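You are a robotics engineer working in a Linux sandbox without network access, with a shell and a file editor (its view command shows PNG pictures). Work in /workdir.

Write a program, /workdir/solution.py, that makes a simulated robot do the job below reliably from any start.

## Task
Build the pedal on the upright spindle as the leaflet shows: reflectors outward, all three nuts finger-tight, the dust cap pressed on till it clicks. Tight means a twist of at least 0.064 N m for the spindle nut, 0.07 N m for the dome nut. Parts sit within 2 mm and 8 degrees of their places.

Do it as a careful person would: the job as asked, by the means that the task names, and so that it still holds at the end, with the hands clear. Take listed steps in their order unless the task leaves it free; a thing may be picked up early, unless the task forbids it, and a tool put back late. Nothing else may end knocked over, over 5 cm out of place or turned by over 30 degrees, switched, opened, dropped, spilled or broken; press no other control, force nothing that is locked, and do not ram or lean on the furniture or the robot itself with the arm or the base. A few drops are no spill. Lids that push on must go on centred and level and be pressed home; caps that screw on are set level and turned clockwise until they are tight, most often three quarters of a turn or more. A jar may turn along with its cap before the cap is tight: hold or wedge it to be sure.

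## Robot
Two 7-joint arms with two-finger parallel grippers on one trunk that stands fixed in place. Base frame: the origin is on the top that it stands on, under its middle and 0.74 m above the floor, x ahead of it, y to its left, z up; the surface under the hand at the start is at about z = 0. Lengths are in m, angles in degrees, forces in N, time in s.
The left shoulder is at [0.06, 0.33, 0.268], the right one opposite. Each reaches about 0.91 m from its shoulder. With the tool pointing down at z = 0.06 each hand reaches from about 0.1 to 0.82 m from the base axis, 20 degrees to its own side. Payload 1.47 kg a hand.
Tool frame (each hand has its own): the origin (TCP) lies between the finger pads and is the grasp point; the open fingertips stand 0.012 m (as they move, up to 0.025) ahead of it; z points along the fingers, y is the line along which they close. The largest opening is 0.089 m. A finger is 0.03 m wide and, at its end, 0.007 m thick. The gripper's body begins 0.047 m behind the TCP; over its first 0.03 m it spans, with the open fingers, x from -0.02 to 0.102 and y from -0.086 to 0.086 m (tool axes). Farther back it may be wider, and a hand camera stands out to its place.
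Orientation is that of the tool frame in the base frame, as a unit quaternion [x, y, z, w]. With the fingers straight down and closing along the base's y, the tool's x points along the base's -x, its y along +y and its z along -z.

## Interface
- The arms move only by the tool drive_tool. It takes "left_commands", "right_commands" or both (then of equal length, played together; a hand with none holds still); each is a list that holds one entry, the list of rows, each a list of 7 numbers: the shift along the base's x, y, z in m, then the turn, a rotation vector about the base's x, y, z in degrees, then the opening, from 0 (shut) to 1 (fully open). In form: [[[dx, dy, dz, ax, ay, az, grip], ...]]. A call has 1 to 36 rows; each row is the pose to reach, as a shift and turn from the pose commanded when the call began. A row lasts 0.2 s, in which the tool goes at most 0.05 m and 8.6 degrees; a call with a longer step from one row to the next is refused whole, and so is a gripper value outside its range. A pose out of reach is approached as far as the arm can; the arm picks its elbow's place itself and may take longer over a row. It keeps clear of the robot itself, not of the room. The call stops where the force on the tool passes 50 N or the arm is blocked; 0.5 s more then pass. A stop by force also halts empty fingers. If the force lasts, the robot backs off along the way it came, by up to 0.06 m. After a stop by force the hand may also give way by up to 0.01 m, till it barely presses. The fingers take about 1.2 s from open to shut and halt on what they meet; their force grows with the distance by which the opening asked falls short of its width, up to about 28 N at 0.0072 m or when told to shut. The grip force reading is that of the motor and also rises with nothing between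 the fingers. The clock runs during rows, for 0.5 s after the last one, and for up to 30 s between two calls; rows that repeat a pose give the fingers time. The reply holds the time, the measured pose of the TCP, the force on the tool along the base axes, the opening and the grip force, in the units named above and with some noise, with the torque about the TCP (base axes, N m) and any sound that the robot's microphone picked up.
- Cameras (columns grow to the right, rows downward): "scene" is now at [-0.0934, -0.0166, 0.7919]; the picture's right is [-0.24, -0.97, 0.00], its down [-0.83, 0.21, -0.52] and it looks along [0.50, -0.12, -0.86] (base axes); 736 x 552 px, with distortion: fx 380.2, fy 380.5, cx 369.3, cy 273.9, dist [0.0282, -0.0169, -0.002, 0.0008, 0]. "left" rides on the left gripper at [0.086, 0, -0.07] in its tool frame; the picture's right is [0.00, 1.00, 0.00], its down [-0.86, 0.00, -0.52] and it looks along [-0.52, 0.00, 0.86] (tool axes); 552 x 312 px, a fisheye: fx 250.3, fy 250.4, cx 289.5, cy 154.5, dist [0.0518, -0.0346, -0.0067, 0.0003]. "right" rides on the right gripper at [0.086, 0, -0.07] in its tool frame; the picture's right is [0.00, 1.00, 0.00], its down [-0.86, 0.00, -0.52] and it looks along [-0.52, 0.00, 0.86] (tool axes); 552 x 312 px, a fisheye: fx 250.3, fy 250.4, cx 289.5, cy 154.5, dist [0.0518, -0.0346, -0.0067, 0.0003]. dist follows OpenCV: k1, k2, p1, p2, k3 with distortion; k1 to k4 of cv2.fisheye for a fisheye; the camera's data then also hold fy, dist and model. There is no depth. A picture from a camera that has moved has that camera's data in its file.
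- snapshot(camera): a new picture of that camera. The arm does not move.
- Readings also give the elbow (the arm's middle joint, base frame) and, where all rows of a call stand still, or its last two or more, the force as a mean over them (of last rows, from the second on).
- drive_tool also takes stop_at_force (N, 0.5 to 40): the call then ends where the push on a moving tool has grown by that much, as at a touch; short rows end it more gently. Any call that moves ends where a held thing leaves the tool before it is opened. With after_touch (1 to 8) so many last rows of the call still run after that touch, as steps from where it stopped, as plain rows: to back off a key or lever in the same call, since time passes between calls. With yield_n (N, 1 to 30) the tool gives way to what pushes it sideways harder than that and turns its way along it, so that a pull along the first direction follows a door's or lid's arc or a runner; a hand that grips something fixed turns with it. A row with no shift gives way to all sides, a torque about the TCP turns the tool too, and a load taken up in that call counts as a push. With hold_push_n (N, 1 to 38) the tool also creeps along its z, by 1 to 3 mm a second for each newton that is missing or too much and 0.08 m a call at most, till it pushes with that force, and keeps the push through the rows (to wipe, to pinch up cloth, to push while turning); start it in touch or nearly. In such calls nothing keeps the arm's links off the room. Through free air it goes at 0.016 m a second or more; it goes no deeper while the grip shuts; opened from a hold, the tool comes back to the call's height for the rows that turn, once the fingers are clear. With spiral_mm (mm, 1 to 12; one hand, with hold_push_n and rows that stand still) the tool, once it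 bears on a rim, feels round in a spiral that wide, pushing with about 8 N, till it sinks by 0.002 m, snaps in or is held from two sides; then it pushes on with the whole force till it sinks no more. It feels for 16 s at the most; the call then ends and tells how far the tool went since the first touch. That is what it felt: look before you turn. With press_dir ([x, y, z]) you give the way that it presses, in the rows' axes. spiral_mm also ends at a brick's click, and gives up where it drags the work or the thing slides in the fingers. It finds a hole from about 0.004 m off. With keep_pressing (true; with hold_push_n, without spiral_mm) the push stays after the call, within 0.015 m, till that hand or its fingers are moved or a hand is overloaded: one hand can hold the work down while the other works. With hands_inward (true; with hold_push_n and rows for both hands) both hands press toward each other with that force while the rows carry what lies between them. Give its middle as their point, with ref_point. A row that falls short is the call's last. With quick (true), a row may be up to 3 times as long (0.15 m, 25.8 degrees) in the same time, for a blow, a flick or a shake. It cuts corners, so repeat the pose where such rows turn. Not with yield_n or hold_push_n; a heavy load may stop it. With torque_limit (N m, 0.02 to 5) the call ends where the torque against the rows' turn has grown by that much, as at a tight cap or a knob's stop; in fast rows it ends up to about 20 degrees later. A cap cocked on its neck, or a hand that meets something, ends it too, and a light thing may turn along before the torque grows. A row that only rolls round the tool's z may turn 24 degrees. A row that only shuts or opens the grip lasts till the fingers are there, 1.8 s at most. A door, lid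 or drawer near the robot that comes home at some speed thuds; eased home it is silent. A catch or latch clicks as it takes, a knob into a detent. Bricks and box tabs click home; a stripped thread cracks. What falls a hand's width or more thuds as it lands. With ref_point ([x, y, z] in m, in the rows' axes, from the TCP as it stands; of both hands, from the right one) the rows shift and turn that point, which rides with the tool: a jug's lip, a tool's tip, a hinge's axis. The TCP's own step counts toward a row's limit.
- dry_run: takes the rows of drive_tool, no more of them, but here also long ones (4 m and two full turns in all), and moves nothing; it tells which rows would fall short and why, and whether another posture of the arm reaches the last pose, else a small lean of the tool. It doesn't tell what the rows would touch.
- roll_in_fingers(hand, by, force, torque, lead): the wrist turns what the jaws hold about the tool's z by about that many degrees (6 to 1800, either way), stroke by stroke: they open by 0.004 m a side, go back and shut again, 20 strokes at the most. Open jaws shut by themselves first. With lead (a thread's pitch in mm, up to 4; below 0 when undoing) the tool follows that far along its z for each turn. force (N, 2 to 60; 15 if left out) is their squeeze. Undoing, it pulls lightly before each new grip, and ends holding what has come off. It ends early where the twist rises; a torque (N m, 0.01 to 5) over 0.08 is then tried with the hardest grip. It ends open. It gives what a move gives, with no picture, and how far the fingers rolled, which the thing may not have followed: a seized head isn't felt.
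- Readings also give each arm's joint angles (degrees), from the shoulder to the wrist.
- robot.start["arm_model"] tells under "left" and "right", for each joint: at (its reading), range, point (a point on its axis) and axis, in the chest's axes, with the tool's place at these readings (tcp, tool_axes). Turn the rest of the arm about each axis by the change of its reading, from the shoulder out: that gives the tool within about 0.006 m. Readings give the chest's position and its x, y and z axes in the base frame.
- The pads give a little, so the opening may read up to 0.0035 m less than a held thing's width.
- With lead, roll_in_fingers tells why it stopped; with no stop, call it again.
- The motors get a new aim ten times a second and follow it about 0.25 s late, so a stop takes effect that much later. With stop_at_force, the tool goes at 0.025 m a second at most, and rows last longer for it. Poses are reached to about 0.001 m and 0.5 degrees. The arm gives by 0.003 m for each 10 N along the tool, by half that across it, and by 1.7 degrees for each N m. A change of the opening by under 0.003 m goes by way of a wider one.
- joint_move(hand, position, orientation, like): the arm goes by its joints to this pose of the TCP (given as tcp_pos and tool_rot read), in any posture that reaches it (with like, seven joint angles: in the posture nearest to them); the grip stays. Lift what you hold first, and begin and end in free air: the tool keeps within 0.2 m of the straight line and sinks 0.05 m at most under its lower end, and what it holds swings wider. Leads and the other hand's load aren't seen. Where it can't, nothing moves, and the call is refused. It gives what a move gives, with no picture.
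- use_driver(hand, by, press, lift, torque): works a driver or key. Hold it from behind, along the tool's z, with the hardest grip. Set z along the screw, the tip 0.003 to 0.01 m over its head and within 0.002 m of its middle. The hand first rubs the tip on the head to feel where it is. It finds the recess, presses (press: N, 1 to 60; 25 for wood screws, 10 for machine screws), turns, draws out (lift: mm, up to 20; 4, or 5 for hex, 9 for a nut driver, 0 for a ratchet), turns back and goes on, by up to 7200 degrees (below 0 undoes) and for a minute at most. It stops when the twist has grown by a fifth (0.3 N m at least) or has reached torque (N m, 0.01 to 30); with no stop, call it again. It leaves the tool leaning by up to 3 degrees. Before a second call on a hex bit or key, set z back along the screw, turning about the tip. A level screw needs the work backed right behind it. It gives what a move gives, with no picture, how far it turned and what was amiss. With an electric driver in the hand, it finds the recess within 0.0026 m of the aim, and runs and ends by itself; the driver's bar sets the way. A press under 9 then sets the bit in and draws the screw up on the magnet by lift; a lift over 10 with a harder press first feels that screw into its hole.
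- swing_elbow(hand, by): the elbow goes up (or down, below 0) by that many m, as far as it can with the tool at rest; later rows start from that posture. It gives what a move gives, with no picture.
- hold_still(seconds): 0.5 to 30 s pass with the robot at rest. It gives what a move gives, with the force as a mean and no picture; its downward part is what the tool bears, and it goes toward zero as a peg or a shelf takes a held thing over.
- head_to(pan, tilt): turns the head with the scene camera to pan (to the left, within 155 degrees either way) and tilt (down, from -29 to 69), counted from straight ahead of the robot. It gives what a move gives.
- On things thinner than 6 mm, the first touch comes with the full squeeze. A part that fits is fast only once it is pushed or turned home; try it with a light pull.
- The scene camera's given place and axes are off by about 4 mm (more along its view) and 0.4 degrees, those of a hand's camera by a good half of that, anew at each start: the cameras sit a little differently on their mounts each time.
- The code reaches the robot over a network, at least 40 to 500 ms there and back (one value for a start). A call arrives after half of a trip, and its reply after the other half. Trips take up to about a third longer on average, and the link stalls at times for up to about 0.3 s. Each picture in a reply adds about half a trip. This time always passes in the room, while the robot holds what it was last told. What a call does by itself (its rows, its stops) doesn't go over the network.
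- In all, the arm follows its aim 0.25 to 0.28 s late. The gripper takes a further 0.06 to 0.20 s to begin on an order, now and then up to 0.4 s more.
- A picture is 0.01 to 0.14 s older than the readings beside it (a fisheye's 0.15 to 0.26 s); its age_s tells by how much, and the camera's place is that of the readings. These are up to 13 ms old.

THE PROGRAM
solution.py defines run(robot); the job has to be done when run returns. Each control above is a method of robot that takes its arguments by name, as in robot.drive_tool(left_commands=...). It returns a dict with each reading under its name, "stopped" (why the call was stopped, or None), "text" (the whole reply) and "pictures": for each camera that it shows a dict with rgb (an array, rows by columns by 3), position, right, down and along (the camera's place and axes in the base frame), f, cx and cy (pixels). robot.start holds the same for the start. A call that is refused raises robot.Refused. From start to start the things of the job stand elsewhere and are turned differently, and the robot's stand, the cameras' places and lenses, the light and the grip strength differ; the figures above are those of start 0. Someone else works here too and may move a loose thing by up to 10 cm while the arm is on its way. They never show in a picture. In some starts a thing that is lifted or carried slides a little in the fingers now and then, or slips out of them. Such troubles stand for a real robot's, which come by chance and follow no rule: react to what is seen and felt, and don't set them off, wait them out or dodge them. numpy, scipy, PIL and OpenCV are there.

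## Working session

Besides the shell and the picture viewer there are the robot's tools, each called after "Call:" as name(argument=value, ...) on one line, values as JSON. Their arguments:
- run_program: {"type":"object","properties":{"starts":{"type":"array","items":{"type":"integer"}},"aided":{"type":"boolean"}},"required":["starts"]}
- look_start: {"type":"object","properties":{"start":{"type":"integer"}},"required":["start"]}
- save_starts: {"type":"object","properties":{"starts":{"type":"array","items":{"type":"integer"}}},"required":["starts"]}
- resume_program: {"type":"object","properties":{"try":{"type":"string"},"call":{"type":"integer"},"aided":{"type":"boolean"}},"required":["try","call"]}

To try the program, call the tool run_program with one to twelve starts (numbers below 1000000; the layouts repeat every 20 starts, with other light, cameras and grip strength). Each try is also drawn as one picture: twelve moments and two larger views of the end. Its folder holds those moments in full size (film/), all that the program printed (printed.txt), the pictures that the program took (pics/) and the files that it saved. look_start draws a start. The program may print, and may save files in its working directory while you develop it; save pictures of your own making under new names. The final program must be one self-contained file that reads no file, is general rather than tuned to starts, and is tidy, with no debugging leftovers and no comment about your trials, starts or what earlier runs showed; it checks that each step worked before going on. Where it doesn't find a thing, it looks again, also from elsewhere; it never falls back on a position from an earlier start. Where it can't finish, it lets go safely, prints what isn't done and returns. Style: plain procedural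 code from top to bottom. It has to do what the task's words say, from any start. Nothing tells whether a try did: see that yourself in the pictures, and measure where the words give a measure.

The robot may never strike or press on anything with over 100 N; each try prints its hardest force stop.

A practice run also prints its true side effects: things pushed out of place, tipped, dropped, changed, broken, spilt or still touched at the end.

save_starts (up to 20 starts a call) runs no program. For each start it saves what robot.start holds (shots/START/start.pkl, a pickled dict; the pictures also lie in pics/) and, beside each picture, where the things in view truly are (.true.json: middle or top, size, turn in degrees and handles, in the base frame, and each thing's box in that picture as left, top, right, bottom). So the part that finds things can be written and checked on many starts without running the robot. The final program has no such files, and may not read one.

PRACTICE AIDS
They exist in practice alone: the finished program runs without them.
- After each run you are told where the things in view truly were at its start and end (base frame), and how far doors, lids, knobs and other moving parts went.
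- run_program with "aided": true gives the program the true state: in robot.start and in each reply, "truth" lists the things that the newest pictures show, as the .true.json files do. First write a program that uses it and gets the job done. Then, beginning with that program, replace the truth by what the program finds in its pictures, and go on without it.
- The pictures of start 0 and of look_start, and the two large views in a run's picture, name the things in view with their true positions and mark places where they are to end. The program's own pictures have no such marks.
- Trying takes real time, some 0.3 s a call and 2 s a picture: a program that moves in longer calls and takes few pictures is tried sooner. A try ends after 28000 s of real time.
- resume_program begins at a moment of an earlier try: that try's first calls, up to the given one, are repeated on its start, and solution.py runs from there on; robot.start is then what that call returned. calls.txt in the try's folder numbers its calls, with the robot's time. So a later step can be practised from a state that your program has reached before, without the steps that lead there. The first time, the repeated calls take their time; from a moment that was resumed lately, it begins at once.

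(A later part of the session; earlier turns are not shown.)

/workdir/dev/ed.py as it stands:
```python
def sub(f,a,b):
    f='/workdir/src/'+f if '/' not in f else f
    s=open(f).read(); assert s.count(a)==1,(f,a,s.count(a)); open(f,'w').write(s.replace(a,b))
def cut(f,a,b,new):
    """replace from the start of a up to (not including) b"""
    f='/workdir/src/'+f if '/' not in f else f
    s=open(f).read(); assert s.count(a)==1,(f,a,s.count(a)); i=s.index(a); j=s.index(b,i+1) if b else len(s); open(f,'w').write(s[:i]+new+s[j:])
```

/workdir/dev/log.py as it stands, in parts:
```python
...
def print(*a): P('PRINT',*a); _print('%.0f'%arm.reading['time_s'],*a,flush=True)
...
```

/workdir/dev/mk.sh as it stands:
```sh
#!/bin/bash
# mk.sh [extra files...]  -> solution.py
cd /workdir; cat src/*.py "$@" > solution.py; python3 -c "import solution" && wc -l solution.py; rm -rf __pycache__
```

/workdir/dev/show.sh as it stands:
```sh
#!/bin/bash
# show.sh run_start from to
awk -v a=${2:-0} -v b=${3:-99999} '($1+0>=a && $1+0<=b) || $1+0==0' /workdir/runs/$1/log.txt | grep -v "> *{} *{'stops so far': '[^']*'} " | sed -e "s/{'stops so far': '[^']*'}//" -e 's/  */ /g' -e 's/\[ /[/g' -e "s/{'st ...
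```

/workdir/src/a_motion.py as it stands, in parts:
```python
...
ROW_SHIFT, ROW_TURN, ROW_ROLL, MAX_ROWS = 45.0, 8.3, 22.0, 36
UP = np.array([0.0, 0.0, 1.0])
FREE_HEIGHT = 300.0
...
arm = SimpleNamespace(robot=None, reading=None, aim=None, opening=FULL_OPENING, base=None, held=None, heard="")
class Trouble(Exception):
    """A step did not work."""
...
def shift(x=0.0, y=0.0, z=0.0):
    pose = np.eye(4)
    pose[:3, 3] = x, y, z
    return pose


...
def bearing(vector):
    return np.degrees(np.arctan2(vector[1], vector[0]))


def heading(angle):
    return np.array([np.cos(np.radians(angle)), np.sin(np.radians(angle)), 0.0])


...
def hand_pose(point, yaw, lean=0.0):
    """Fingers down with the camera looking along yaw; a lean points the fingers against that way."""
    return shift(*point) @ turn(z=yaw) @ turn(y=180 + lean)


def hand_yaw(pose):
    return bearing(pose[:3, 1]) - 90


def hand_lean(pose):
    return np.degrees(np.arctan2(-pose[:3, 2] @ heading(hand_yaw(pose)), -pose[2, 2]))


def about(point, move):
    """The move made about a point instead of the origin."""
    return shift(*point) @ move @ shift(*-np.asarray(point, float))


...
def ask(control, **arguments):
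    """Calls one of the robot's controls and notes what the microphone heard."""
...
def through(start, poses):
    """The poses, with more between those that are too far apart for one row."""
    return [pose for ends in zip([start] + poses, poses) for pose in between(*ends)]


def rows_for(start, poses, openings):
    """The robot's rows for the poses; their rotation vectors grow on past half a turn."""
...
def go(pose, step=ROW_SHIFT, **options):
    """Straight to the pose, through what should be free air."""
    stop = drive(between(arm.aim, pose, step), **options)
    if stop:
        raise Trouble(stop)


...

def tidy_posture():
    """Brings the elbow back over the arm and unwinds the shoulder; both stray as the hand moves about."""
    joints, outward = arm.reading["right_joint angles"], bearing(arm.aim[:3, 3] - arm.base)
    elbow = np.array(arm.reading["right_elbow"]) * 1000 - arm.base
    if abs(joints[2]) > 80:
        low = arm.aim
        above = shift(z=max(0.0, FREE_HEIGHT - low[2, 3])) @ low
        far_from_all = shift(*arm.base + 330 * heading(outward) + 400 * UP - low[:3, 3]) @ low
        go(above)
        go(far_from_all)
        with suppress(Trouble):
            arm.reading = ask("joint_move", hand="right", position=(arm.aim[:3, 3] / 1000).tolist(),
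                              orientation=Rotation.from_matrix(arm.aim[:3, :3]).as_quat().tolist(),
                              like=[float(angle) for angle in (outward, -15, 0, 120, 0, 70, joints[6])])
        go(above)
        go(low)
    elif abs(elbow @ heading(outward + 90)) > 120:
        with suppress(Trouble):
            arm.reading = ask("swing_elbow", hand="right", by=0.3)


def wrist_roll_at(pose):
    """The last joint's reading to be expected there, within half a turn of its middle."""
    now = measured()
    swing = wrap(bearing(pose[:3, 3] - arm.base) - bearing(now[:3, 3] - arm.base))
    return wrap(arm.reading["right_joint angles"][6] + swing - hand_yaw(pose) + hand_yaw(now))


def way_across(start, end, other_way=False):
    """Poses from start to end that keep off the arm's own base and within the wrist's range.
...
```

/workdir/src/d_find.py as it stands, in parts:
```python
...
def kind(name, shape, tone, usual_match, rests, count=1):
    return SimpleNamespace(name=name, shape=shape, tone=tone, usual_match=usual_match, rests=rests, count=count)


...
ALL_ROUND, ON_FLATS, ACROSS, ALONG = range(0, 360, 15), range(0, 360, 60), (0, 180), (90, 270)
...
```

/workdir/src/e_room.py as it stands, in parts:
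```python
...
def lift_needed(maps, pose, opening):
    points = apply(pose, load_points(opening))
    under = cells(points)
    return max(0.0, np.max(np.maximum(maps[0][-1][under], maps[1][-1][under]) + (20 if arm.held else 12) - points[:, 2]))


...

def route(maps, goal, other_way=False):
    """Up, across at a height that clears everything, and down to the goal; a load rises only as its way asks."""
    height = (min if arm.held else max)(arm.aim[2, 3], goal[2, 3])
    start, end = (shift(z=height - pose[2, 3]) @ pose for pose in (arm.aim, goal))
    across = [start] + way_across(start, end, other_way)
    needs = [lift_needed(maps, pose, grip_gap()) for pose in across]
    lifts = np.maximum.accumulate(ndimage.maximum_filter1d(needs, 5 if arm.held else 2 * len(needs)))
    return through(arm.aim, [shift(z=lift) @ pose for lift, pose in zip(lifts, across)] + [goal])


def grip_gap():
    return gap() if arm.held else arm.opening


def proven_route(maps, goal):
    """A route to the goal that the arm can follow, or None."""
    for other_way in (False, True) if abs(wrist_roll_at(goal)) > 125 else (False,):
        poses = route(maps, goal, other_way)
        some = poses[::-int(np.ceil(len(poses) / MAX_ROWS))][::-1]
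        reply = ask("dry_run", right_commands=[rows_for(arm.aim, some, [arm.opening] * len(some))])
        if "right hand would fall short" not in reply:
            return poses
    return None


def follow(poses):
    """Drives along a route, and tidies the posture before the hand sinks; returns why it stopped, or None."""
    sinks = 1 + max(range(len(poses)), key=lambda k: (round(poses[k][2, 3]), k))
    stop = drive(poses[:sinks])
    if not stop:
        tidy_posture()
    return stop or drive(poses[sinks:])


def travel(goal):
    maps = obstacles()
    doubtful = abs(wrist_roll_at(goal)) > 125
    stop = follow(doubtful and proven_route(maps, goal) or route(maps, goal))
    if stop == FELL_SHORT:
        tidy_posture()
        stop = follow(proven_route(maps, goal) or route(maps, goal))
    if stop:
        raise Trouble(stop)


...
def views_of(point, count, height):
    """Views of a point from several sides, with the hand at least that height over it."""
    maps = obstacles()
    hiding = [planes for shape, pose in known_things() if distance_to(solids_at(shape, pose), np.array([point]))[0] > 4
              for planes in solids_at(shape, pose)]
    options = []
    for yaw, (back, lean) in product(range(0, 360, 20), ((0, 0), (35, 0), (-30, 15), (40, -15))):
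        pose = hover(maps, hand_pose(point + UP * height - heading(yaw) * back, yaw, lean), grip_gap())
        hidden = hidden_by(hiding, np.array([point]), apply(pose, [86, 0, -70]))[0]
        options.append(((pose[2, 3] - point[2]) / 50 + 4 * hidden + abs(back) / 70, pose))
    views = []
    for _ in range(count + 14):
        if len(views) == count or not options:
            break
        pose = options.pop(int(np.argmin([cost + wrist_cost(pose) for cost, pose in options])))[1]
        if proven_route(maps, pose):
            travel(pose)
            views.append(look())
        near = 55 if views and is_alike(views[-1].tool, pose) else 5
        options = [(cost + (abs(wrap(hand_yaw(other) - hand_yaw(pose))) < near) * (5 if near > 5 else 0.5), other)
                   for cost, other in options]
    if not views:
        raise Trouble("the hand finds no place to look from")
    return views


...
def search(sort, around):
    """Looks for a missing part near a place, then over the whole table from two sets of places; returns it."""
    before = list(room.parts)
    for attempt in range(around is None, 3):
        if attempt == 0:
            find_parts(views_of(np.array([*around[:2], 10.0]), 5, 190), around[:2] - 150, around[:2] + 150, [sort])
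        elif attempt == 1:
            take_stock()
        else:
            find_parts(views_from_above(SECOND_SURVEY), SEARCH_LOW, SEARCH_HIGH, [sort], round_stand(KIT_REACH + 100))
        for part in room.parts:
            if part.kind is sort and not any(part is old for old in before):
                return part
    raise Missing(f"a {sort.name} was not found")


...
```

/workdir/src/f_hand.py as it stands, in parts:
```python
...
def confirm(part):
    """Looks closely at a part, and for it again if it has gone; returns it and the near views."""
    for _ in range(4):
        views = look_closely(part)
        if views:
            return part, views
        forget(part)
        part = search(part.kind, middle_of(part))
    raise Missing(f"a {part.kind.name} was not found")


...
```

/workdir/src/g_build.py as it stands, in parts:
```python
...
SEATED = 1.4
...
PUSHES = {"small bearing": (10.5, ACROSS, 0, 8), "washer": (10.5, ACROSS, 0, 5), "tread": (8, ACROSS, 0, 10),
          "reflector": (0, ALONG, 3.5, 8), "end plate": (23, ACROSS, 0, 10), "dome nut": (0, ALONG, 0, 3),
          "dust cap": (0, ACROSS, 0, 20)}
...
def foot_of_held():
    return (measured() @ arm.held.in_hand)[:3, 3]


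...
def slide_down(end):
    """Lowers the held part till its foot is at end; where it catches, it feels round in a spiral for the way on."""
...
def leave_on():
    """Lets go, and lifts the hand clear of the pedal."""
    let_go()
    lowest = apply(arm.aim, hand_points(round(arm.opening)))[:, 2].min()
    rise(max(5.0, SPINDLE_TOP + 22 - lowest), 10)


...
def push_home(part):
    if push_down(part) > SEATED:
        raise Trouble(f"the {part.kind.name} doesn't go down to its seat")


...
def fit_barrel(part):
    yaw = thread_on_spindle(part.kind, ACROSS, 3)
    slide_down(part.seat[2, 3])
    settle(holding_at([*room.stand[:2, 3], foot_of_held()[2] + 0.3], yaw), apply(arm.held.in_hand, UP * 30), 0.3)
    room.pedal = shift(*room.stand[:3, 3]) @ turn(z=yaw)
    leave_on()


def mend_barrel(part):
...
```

```bash
cd /workdir; dev/show.sh 036_start14 940 1075 170 | grep -v "swing\|mount\|end plate [0-9-]* [0-9-]* [0-9.]* *;" | tail -22; grep -a "^ *152[18].*dry" runs/036_start15/log.txt | sed 's/  */ /g; s/row [0-9, ]*(/(/' | cut -c1-100 | sort | uniq -c | sort -rn | head -5; tail -12 runs/036_start15/calls.txt | cut -c1-250
```

```text
 942.2 held view 121 0.56 d [-0.3 -0. -0.2] rot [0. 0.1 0.2] foot [336.6 -238.8 43.8] tb [0.4 -0.2 -0.1] yaw -92.0 tilt 0
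 942.2 picked gap 28.7 lean [0. -0.] foot [336.6 -238.8 43.8] tb [0.4 -0.2 -0.1] yaw -92.0 tilt 0
 945.9 held view 122 0.56 d [-0. 0.2 0. ] rot [0. 0.1 0. ] foot [347.7 -82.5 152.9] tb [0.3 -0.5 -0.1] yaw -93.0 tilt 0
 948.0 held view 123 0.59 d [-0.1 0.1 -0.1] rot [-0. -0. -0.1] foot [348.1 -82.7 127. ] tb [-0.1 -0.3 -0.2] yaw -93.0 tilt 0
 952.5 > f3 row 10 z 139.7 side [-0.7 0. ] F [0.6, -0.4, 1.1] T [0.02, 0.02, 0.03] gap 28.7 foot [348.7 -81.5 120.1] tb [0.3 -0.5 -0.3] yaw -93.0 tilt 0
 955.2 > f3 row 6 z 139.8 side [-0.1 0.3] F [-0.3, -0.1, 0.4] T [0.03, -0.03, 0.02] gap 28.7 foot [348.5 -81.2 120.2] tb [0.5 -0.8 -0.4] yaw -92.0 tilt 0
 957.7 > f3 row 5 z 139.7 side [0.2 0.3] F [-0.7, -0.2, 0.6] T [0.0, 0.01, -0.02] gap 28.7 foot [348.4 -81.7 120.1] tb [0.6 -0.3 -0.3] yaw -94.0 tilt 0
 960.9 > f3 row 8 z 139.7 side [0.3 0.6] F [-0.4, 0.3, 0.6] T [0.0, 0.01, 0.01] gap 28.7 foot [348.5 -81.1 120.1] tb [0.5 -0.9 -0.3] yaw -93.0 tilt 0
 964.1 > f3 row 8 z 139.9 side [-0.1 -1.2] F [0.0, 1.7, 1.0] T [0.03, 0.0, 0.01] gap 28.7 foot [348.2 -82.3 120.3] tb [-0.2 -0.7 -0.5] yaw -92.0 tilt 0
 967.0 > f3 row 7 z 139.8 side [0.2 0.7] F [-0.6, -0.4, 0.7] T [-0.01, -0.01, 0.01] gap 28.7 foot [349. -81.7 120.2] tb [0. -0.3 -0.4] yaw -94.0 tilt 0
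 972.9 in [-1. 0.4 -7.4] foot [347.3 -80.8 112.1] tb [0.7 -0.2 -0.3] yaw -93.0 tilt 0
 974.9 slid foot [347.4 -80.7 109.3] tb [0.6 -0.3 -0.5] yaw -93.0 tilt 0
 977.5 push_down
 984.6 > f4 row 21 z 135.7 side [-0.7 0. ] F [0.3, -0.7, 0.5] T [-0.01, -0.02, -0.02] gap 23.0 
 987.7 > {'hold_push_n': 10} z 127.4 side [1. 1.3] F [-2.1, 0.4, 8.3] T [-0.01, 0.05, 0.02] gap 28.6 
 990.5 pushed -8.5
 996.6 seat view 124 end plate ABSENT pedal -92.9 [0.8 -1. ] match 0.11 tone 1.78 raised 3.3 turned 0.7 off [0.1 0.7] tb [-1.1 0. 33. ] yaw -40.0 tilt 1
1010.9 seat view 126 end plate ABSENT pedal -93.5 [0.5 -1.4] match 0.10 tone 1.78 raised 2.9 turned -0.5 off [0.1 -0.2] tb [0.2 -0.6 33.4] yaw 80.0 tilt 1
1010.9 take_stock
1073.0 dust cap 499 -358 1.00 ; dome nut 387 -240 0.96 ; dome nut 193 -216 0.90 
1073.0 push_down
      2 1528.2 dry: (row 5: the arm would meet the robot's b
      2 1528.2 dry: (row 5: the arm would meet the robot
      2 1521.0 dry: (row 5: the arm would meet the robot's b
      2 1521.0 dry: (row 5: the arm would meet the robot
      1 1528.2 dry: (row 5: the arm would meet the r
1157 1567.7 s dry_run
1158 1567.9 s dry_run
1159 1568.2 s dry_run
1160 1568.4 s dry_run
1161 1568.7 s dry_run
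1162 1568.9 s dry_run
1163 1569.1 s dry_run
1164 1570.4 s drive_tool
1165 1571.4 s drive_tool
1166 1572.5 s drive_tool
1167 1573.5 s drive_tool
1168 1580.2 s drive_tool
```

View /workdir/runs/036_start15/film.png

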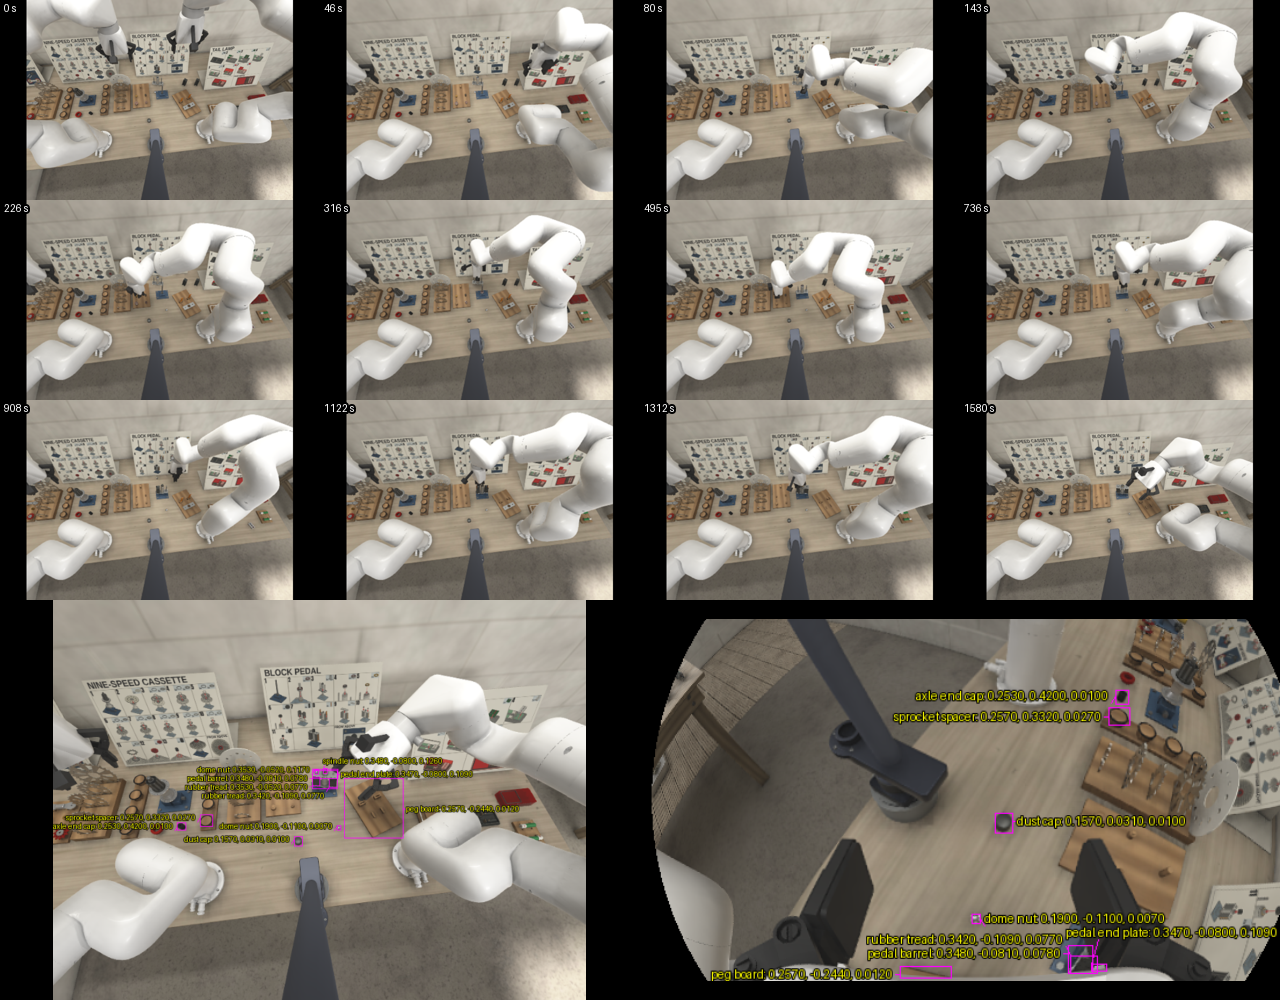

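```bash
cd /workdir; cat > dev/t81.py <<'E'
import glob,re,sys
for f in sorted(glob.glob('runs/%s*/log.txt'%(sys.argv[1] if len(sys.argv)>1 else '0'))):
    L=open(f).read().split('\n'); pk=None
    for i,l in enumerate(L):
        if 'shut gap' in l: pk=float(l.split()[0])
        if 'TROUBLE' in l and 'slipped' in l:
            nxt=next((x for x in L[i:] if ' close ' in x or ' seat view' in x and 'THERE' in x and l.split('the ')[1].split(' slipped')[0] in x),'')
            print(f[5:-8],re.sub(' +',' ',l)[:45],'dt %.0f'%(float(l.split()[0])-(pk or 0)),'|',re.sub(' +',' ',re.sub(r"\{'stops so far[^}]*\}|\(right hand\).*measured o","",L[i-1]))[8:70],'|',re.sub(' +',' ',nxt)[8:90])
E
python3 dev/t81.py; python3 dev/sum.py 036_start4 036_start10 | cut -c1-260
```

```text
021_start4  166.3 TROUBLE the barrel slipped out of the  dt 166 | ut_down 0.0 | 
021_start6 1226.4 TROUBLE the reflector slipped out of t dt 1226 |  {} row 15 (right hand): the held thing left the tool; the com | lose reflector views 181 [ 364.8 -172.1 1.5] yaw 7 L match 1.77 true-bel [0.2 0.1 
025_start10  233.9 TROUBLE the barrel slipped out of the  dt 6 |  {} row 7 z 230.1 side [-30.5 -32.1] F [-0.4, 0.1, -0.1] T [0. | 
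025_start8  502.4 TROUBLE the washer slipped out of the  dt 3 |  {} row 1 z 71.2 side [0.1 0. ] F [-0.1, 0.1, -0.4] T [-0.03,  | lose washer views 79 n 3 [350.8 45.6 10.9] yaw -3 tilt 0 match 1.34 true-bel [0.2 
025_start8  728.6 TROUBLE the washer slipped out of the  dt 2 | hut gap 14.5 z 35.2 28.1 | lose washer views 109 n 3 [337.1 36.5 10.9] yaw 4 tilt 0 match 1.29 true-bel [-0.1
025_start8 1066.4 TROUBLE the washer slipped out of the  dt 1 | hut gap 14.3 z 35.3 27.8 | lose washer views 158 n 3 [319.6 15.3 10.9] yaw 3 tilt 0 match 1.35 true-bel [ 0.4
025_start8 1823.5 TROUBLE the washer slipped out of the  dt 2 |  {} row 3 z 42.4 side [-0.3 -1.5] F [-0.1, 0.3, -0.1] T [0.03, | 
033_start12  771.2 TROUBLE the tread slipped out of the f dt 6 |  {} row 12 (right hand): the held thing left the tool; the com | lose tread views 101 n 3 [190. 17.1 12. ] yaw 88 L tilt 0 match 1.19 true-bel [-0.
033_start12  903.1 TROUBLE the tread slipped out of the f dt 9 |  {} row 14 (right hand): the held thing left the tool; the com | lose tread views 121 n 3 [106.8 38.6 12. ] yaw 7 L tilt 0 match 1.19 true-bel [-0.
033_start12 1199.8 TROUBLE the reflector slipped out of t dt 3 |  {} row 1 z 111.7 side [0.1 0. ] F [-0.6, 1.3, 0.9] T [0.0, 0. | lose reflector views 167 n 3 [ 395.3 -308.2 40.5] yaw -1 tilt 0 match 1.21 true-be
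033_start6 1846.4 TROUBLE the dome nut slipped out of th dt 6 |  {} {'heard': 'thud'} z 179.2 side [164.7 50.4] F [-1.1, -0.1, | lose dome nut views 208 n 6 [191.4 -83. 5.5] yaw -97 L tilt 0 match 1.23 true-bel 
033_start9 1486.3 TROUBLE the end plate slipped out of t dt 7 | icked gap 28.6 lean [-0. -0.] foot [ 324.9 -533.9 50.2] true-b | lose end plate views 159 n 3 [ 355.3 -472.7 11.2] yaw 55 tilt 0 match 0.95 true-be
035_start10  919.9 TROUBLE the barrel slipped out of the  dt 4 |  {} row 1 z 88.1 side [0.8 0.5] F [-0.3, 1.2, 0.3] T [-0.01, 0 | lose barrel views 141 n 3 [381.3 60.2 12.7] yaw 133 L tilt 0 match 0.84 true-bel [
035_start8 1948.6 TROUBLE the reflector slipped out of t dt 133 |  {} row 9 {'heard': 'thud'} z 221.2 side [-178.9 190.6] F [0.3 | lose reflector views 233 n 3 [156.9 39.3 1.5] yaw 29 L tilt 0 match 1.77 true-bel 
035_start8 2405.4 TROUBLE the reflector slipped out of t dt 9 | ut_down 0.0 | lose reflector views 291 n 3 [143.7 54.9 1.5] yaw -10 L tilt 0 match 1.75 true-bel
036_start10 1108.6 TROUBLE the end plate slipped out of t dt 55 |  {} row 5 {'heard': 'thud'} z 123.1 side [-21.3 -20.9] F [0.0, | lose end plate views 152 n 3 [350.7 29.7 1.2] yaw 143 tilt 0 match 0.95 true-bel [
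036_start4  969.9 TROUBLE the reflector slipped out of t dt 3 | hut gap 3.1 z 80.3 25.1 | lose reflector views 123 n 3 [ 316.9 -367.8 19.2] yaw -180 L tilt 13 match 1.44 tr
== 036_start4
105 large_bearing: in0 sl0 [lar p-0 m1.31 t1.8 r0.5]
180 barrel: in0 sl25 [bar p94 m1.03 t1.2 r0.3]
357 small_bearing: in0 sl0 mend_small_bearing push_down [sma p94 m0.77 t1.4 r1.4] mend_small_bearing push_down [sma p94 m0.83 t1.5 r1.3]
440 washer: in1 sl0 [was p94 m1.14 t1.4 r-0.8]
495 spindle_nut: [spi p94 m0.77 t1.7 r0.6]
676 tread: in0 sl3 [tre p95 m1.04 t1.9 r-0.1 y-2.1]
752 tread: in2 sl2 [tre p95 m0.88 t2.2 r-0.5 y0.1]
845 reflector: [tre p96 m0.82 t2.3 r-0.4 y-2.4] in6 sl0 [ref p95 m1.21 t2.1 r-0.7]
932 reflector: [tre p95 m0.95 t2.2 r0.1 y0.2] !the reflector slipped out of the fingers@969 take_stock
1038 reflector: [tre p95 m0.92 t2.4 r-0.3 y0.6] close:L put_down close:L in4 sl0 [ref p96 m1.01 t1.9 r-0.9]
1181 end_plate: [tre p95 m0.96 t2.3 r-0.3 y-2.3] [tre p96 m1.08 t1.8 r-0.3 y-0.3] in4 sl1 push_down [end p95 m0.78 t1.5 r-0.3]
1291 dome_nut: put_down in1 T T push_down [dom p90 m0.00 t1.5 r-1.2]
1581 dome_nut: in1 T T push_down [dom p81 m0.00 t1.5 r-0.6]
1819 dust_cap: square_pedal turn_by [end p88 m0.80 t1.3 r-0.4] sl0 in2 mend_dust_cap push_down snap [dus p88 m0.77 t1.7 r0.0] square_pedal
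== 036_start10
101 large_bearing: in0 sl0 [lar p0 m1.30 t2.1 r-0.0]
185 barrel: in0 sl0 [bar p90 m1.11 t1.5 r-0.2]
247 small_bearing: put_down in0 sl0 mend_small_bearing push_down [sma p90 m0.73 t1.7 r0.8]
367 washer: in0 sl0 [was p90 m1.17 t1.7 r-0.1]
421 spindle_nut: [spi p90 m0.85 t1.6 r0.1]
671 tread: in0 sl4 [tre p91 m0.96 t1.8 r-0.2 y-0.9]
754 tread: in0 sl2 [tre p90 m1.13 t2.2 r-0.4 y0.8]
841 reflector: [tre p90 m0.86 t2.3 r-0.5 y-0.3] in0 sl0 [ref p90 m1.35 t2.0 r-1.3]
912 reflector: [tre p90 m1.03 t2.4 r-0.6 y0.5] in5 sl0 [ref p90 m0.70 t1.6 r-0.9]
997 end_plate: [tre p90 m1.08 t1.8 r-0.7 y-0.6] [tre p90 m1.09 t2.3 r-0.4 y-0.4] put_down SLIDE[-0.7, 0.0, 2.2][0.0, -2.4, -0.0] thud !the end plate slipped out of the fingers@1108 take_stock
1185 end_plate: [tre p90 m0.98 t2.0 r-0.5 y-0.7] [tre p90 m1.07 t2.2 r-0.5 y0.3] in0 sl0 push_down [end p91 m0.70 t1.3 r-1.0]
1292 dome_nut: in1 T T push_down [dom p83 m0.00 t1.3 r-1.0]
1551 dome_nut: in3 T T push_down [dom p74 m0.00 t1.3 r-0.9]
1803 dust_cap: square_pedal turn_by [end p89 m0.84 t1.5 r-1.0] sl0 in0 snap mend_dust_cap push_down [dus p89 m0.73 t1.8 r1.4] square_pedal
```

```bash
cd /workdir; dev/show.sh 036_start10 1850 1900 190 | tail -14; dev/show.sh 036_start4 1870 1920 190 | tail -12;  dev/show.sh 036_start4 215 357 150 | grep "> f" | awk 'NR%2==1' | sed 's/T \[[^]]*\]//; s/side \[[^]]*\]//'; grep -a "dust cap THERE" runs/0[23]*/log.txt | sed 's/  */ /g' | cut -c6-200
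```

```text
1857.0 picked gap 24.8 lean [-0. -0.] foot [332.4 -90.4 29.7] tb [0.6 0.4 -0.4] yaw -53.0 tilt 0
1861.2 held view 197 0.50 d [0.1 0. 0. ] rot [-0. 0. 0.] foot [248.4 -79.6 152.8] tb [-0.4 0.6 -0.5] yaw 6.0 tilt 0
1863.4 held view 198 0.41 d [-0. 0. -0.1] rot [0. -0. -0.] foot [247.8 -79.8 138.7] tb [0.2 0.8 -0.5] yaw 6.0 tilt 0
1868.3 slid foot [247.9 -79.8 120.2] tb [0.1 -0.3 0. ] yaw 6.0 tilt 0
1872.8 in [0.1 -0.3 -2.5] foot [248.1 -80.3 117. ] tb [-0.1 0.3 0.2] yaw 6.0 tilt 0
1874.1 > {} {'heard': 'snap'} z 146.1 side [0.2 -0.1] F [-0.4, -0.1, 0.1] T [-0.01, -0.01, 0.0] gap 34.5 
1875.5 mend_dust_cap
1875.5 push_down 14
1884.1 > {'hold_push_n': 14} z 160.4 side [0.6 0.5] F [-2.3, -3.8, 12.4] T [-0.14, 0.07, 0.0] gap 0.0 
1886.5 pushed 0.7
1893.1 seat view 199 dust cap THERE pedal 89.6 [0. 0.5] match 0.73 tone 1.80 raised 1.4 turned 4.5 off [-0.2 -0.4] tb [-0.3 -0.2 -0.1] yaw 6.0 tilt 0
1893.1 square_pedal
1893.1 PRINT The pedal is built.
1897.5 PRINT END real 1335 cpu 42
1885.2 slid foot [348.5 -179.3 121.3] tb [0.5 0.4 -0.1] yaw 178.0 tilt 0
1888.6 > f4 row 8 z 150.4 side [0.1 0.5] F [-0.3, -0.1, 0.0] T [0.02, -0.01, 0.0] gap 25.1 foot [348.6 -179.1 119.9] tb [0.4 1. -0.6] yaw 178.0 tilt 0
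1892.8 > f4 row 13 z 148.8 side [-0.2 -0.3] F [-0.4, 0.3, 1.1] T [0.02, 0.0, -0.01] gap 25.1 foot [348.7 -179.2 118.2] tb [0.3 0.3 0. ] yaw 178.0 tilt 0
1892.8 in [0.5 0.7 -1.3] foot [348.7 -179.2 118.2] tb [0.3 0.3 0. ] yaw 178.0 tilt 0
1895.0 mend_dust_cap
1895.0 push_down 14
1903.3 > {'hold_push_n': 14} {'heard': 'snap'} z 159.3 side [1.3 0.6] F [-3.5, -1.9, 14.7] T [-0.03, 0.06, 0.01] gap 0.0 
1905.5 pushed -0.4
1911.8 seat view 197 dust cap THERE pedal 88.6 [0.5 -0. ] match 0.77 tone 1.77 raised 0.0 turned -10.0 off [0.4 0.5] tb [-0.2 0.6 0.2] yaw 177.0 tilt 0
1911.8 square_pedal
1911.8 PRINT The pedal is built.
1916.0 PRINT END real 1387 cpu 45
 228.8 > f5 row 5 z 114.0  F [-0.8, 0.0, 0.5]  gap 20.7 foot [348.4 -179.7 38.2] tb [-0.6 0.6 -2. ] yaw -87.0 tilt 1
 238.4 > f5 row 5 z 114.0  F [-0.3, 0.0, 0.3]  gap 20.7 foot [349.2 -179.5 38.2] tb [-0.3 0.4 -2. ] yaw -86.0 tilt 1
 248.2 > f5 row 7 z 113.9  F [1.0, 0.1, 0.4]  gap 20.7 foot [348.5 -179.9 38.1] tb [-0.6 0.8 -1.9] yaw -86.0 tilt
 256.8 > f5 row 7 z 114.1  F [0.3, -0.2, -0.6]  gap 20.7 foot [348. -179.3 38.3] tb [-0.2 0.2 -2.1] yaw -86.0 tilt
 266.6 > f5 row 7 z 114.0  F [-1.1, 0.7, 0.0]  gap 20.7 foot [347.5 -180. 38.2] tb [0.2 -0. -2. ] yaw -86.0 tilt 1
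 275.0 > f5 row 8 z 114.0  F [-0.1, -1.1, 0.0]  gap 20.7 foot [348.7 -178.7 38.2] tb [-0.8 0.6 -2. ] yaw -86.0 til
 285.1 > f5 row 4 z 114.0  F [0.5, -0.3, 0.3]  gap 20.7 foot [349. -180.3 38.2] tb [-0.1 0.2 -2. ] yaw -86.0 tilt
 293.8 > f5 row 7 z 114.0  F [-0.7, -0.6, 0.7]  gap 20.7 foot [349.3 -180.1 38.2] tb [-0.3 0.1 -2. ] yaw -86.0 til
 302.1 > f5 row 5 z 113.9  F [-0.1, -0.6, 0.7]  gap 20.7 foot [349.7 -179.3 38.1] tb [-0.7 0.3 -1.9] yaw -86.0 tilt 
 310.5 > f5 row 7 z 113.9  F [-0.2, -0.2, -0.4]  gap 20.7 foot [349.4 -178.9 38.1] tb [-0.4 -0.1 -1.9] yaw -86.0 tilt
 319.0 > f5 row 5 z 113.9  F [-0.6, 0.1, -0.5]  gap 20.7 foot [349.7 -179.5 38.1] tb [0.3 0.5 -1.9] yaw -86.0 ti
 327.6 > f5 row 6 z 114.0  F [-0.5, 0.0, 0.4]  gap 20.7 foot [349.6 -180.2 38.2] tb [-0.7 0.2 -2. ] yaw -86.0 tilt 
 336.0 > f5 row 7 z 114.0  F [0.6, -0.5, 0.3]  gap 20.7 foot [348.8 -180.2 38.2] tb [0.2 0.2 -2. ] yaw -86.0 tilt 1
021_start0/log.txt:1509.2 seat view 165 dust cap THERE pedal 68.2 [0.8 0.3] match 0.76 tone 1.82 raised 1.1 turned -10.7 off [ 0.1 -0.3] true-bel [-0.1 -0.5 0.1] yaw -14.0 tilt 0
021_start1/log.txt:1849.2 seat view 211 dust cap THERE pedal 33.8 [ 0.6 -0.7] match 0.71 tone 1.76 raised -0.3 turned 8.1 off [ 0.1 -0. ] true-bel [-0. -0.1 0.6] yaw -54.0 tilt 0
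023_start16/log.txt:1618.1 seat view 181 dust cap THERE pedal 75.3 [0.2 0.3] match 0.79 tone 1.70 raised -0.2 turned -3.5 off [ 0.2 -0.2] true-bel [-0.6 -0.6 0.5] yaw -142.0 tilt 0
025_start2/log.txt:2022.6 seat view 215 dust cap THERE pedal 78.5 [0.6 1. ] match 0.74 tone 1.80 raised 0.5 turned -13.1 off [-0.1 0.1] true-bel [0.3 0.6 0.7] yaw 32.0 tilt 0
031_start5/log.txt:1655.0 seat view 182 dust cap THERE pedal 66.9 [-0. 0.7] match 0.78 tone 1.75 raised 1.6 turned 0.4 off [ 0.1 -0. ] true-bel [ 0.2 0.1 -0.4] yaw -18.0 tilt 0
031_start5/log.txt:1671.7 seat view 184 dust cap THERE pedal 66.9 [-0.2 0.9] match 0.77 tone 1.77 raised 1.7 turned 1.8 off [ 0.2 -0.2] true-bel [ 0.2 -0.1 -0.4] yaw -18.0 tilt 0
031_start7/log.txt:1833.5 seat view 211 dust cap THERE pedal -103.3 [0.3 1.3] match 0.78 tone 1.83 raised -0.2 turned -1.5 off [ 0.8 -0.2] true-bel [-0.2 -0. 0.5] yaw -60.0 tilt 0
033_start3/log.txt:2076.6 seat view 201 dust cap THERE pedal -100.1 [-0.2 0. ] match 0.69 tone 1.90 raised 0.6 turned 9.4 off [-0.4 0. ] true-bel [ 0.1 -0.2 -0.4] yaw 176.0 tilt 0
033_start6/log.txt:2315.7 seat view 237 dust cap THERE pedal -102.9 [-0.3 -0.1] match 0.77 tone 1.85 raised 1.3 turned -14.2 off [-0. 0.3] true-bel [-0.2 0.2 -0. ] yaw -3.0 tilt 0
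033_start9/log.txt:2835.3 seat view 242 dust cap THERE pedal 83.3 [ 0.4 -0.4] match 0.78 tone 1.75 raised -0.2 turned -1.5 off [0.4 0.6] true-bel [ 0.2 -0.2 0.5] yaw 4.0 tilt 0
036_start10/log.txt:1893.1 seat view 199 dust cap THERE pedal 89.6 [0. 0.5] match 0.73 tone 1.80 raised 1.4 turned 4.5 off [-0.2 -0.4] true-bel [-0.3 -0.2 -0.1] yaw 6.0 tilt 0
036_start4/log.txt:1911.8 seat view 197 dust cap THERE pedal 88.6 [ 0.5 -0. ] match 0.77 tone 1.77 raised 0.0 turned -10.0 off [0.4 0.5] true-bel [-0.2 0.6 0.2] yaw 177.0 tilt 0
```

```bash
cd /workdir; export OMP_NUM_THREADS=1 OPENBLAS_NUM_THREADS=1; python3 - <<'E'
exec(open('/workdir/dev/ed.py').read())
cut('e_room.py','def route(maps','def grip_gap','''def route(maps, goal, other_way=False, straighten=False):
    """Up, across at a height that clears everything, and down to the goal; a load rises only as its way asks.

    The hand may straighten for the way across.
    """
    height = (min if arm.held else max)(arm.aim[2, 3], goal[2, 3])
    start, end = (shift(z=height - pose[2, 3]) @ pose for pose in (arm.aim, goal))
    first, last = (hand_pose(pose[:3, 3], hand_yaw(pose)) if straighten else pose for pose in (start, end))
    across = way_across(first, last, other_way)
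    across = [start] + (through(start, [first, *across, end]) if straighten else across)
    needs = [lift_needed(maps, pose, grip_gap()) for pose in across]
    lifts = np.maximum.accumulate(ndimage.maximum_filter1d(needs, 5 if arm.held else 2 * len(needs)))
    return through(arm.aim, [shift(z=lift) @ pose for lift, pose in zip(lifts, across)] + [goal])


''')
cut('e_room.py','def proven_route','def follow','''def route_choices(goal):
    """The kinds of route worth trying; there are several near the wrist's limits or where the hand leans far."""
    near_limit = abs(wrist_roll_at(goal)) > 125
    leaning = max(abs(hand_lean(pose)) for pose in (arm.aim, goal)) > 25
    return list(product(range(1 + near_limit), range(1 + leaning)))


def proven_route(maps, goal):
    """A route to the goal that the arm can follow, or None."""
    for choice in route_choices(goal):
        poses = route(maps, goal, *choice)
        some = poses[::-int(np.ceil(len(poses) / MAX_ROWS))][::-1]
        reply = ask("dry_run", right_commands=[rows_for(arm.aim, some, [arm.opening] * len(some))])
        if "right hand would fall short" not in reply:
            return poses
    return None


''')
sub('e_room.py','doubtful = abs(wrist_roll_at(goal)) > 125','doubtful = len(route_choices(goal)) > 1')
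cut('a_motion.py','def tidy_posture','def wrist_roll_at','''def unwind():
    """Takes the hand far from everything, where the arm goes into its usual posture by its joints; returns the way back."""
    low, outward = arm.aim, bearing(arm.aim[:3, 3] - arm.base)
    above = shift(z=max(0.0, FREE_HEIGHT - low[2, 3])) @ low
    go(above)
    go(shift(*arm.base + 330 * heading(outward) + 400 * UP - low[:3, 3]) @ low)
    usual = [outward, -15, 0, 120, 0, 70, arm.reading["right_joint angles"][6]]
    with suppress(Trouble):
        arm.reading = ask("joint_move", hand="right", position=(arm.aim[:3, 3] / 1000).tolist(),
                          orientation=Rotation.from_matrix(arm.aim[:3, :3]).as_quat().tolist(), like=list(map(float, usual)))
    return [above, low]


def tidy_posture():
    """Brings the elbow back over the arm and unwinds the shoulder; both stray as the hand moves about."""
    elbow = np.array(arm.reading["right_elbow"]) * 1000 - arm.base
    if abs(arm.reading["right_joint angles"][2]) > 80:
        for pose in unwind():
            go(pose)
    elif abs(elbow @ heading(bearing(arm.aim[:3, 3] - arm.base) + 90)) > 120:
        with suppress(Trouble):
            arm.reading = ask("swing_elbow", hand="right", by=0.3)


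def straighten_up():
    """Gets the arm out of a posture from which it finds no way on."""
    unwind()
    go(hand_pose(arm.aim[:3, 3], hand_yaw(arm.aim)))
    unwind()


''')
sub('e_room.py','''    if not views:
        raise Trouble("the hand finds no place to look from")''','''    if not views:
        straighten_up()
        raise Trouble("the hand finds no place to look from")''')
sub('g_build.py','"end plate": (23, ACROSS, 0, 10)','"end plate": (26, ALONG, 0, 10)')
sub('g_build.py','''    slide_down(part.seat[2, 3])
    leave_on()
    push_home(part)
''','''    slide_down(part.seat[2, 3])
    is_down = foot_of_held()[2] < part.seat[2, 3] + SEATED
    leave_on()
    if not is_down:
        push_home(part)
''')
for f in ('e_room.py','f_hand.py'):
    s=open('/workdir/src/'+f).read(); s=s.replace('f"a {sort.name} was not found"','f"no {sort.name} was found"').replace('f"a {part.kind.name} was not found"','f"no {part.kind.name} was found"'); open('/workdir/src/'+f,'w').write(s)
E
dev/mk.sh dev/log.py; python3 dev/mock.py | tail -4; cp -r src bak/src_037
```

```text
2373 solution.py
1446 Trying again: the pedal doesn't stay square to the stand.
1449 Not done: dust cap, because the dust cap could not be fitted.
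1452 END real 13 cpu 13
1452 calls 1452
```

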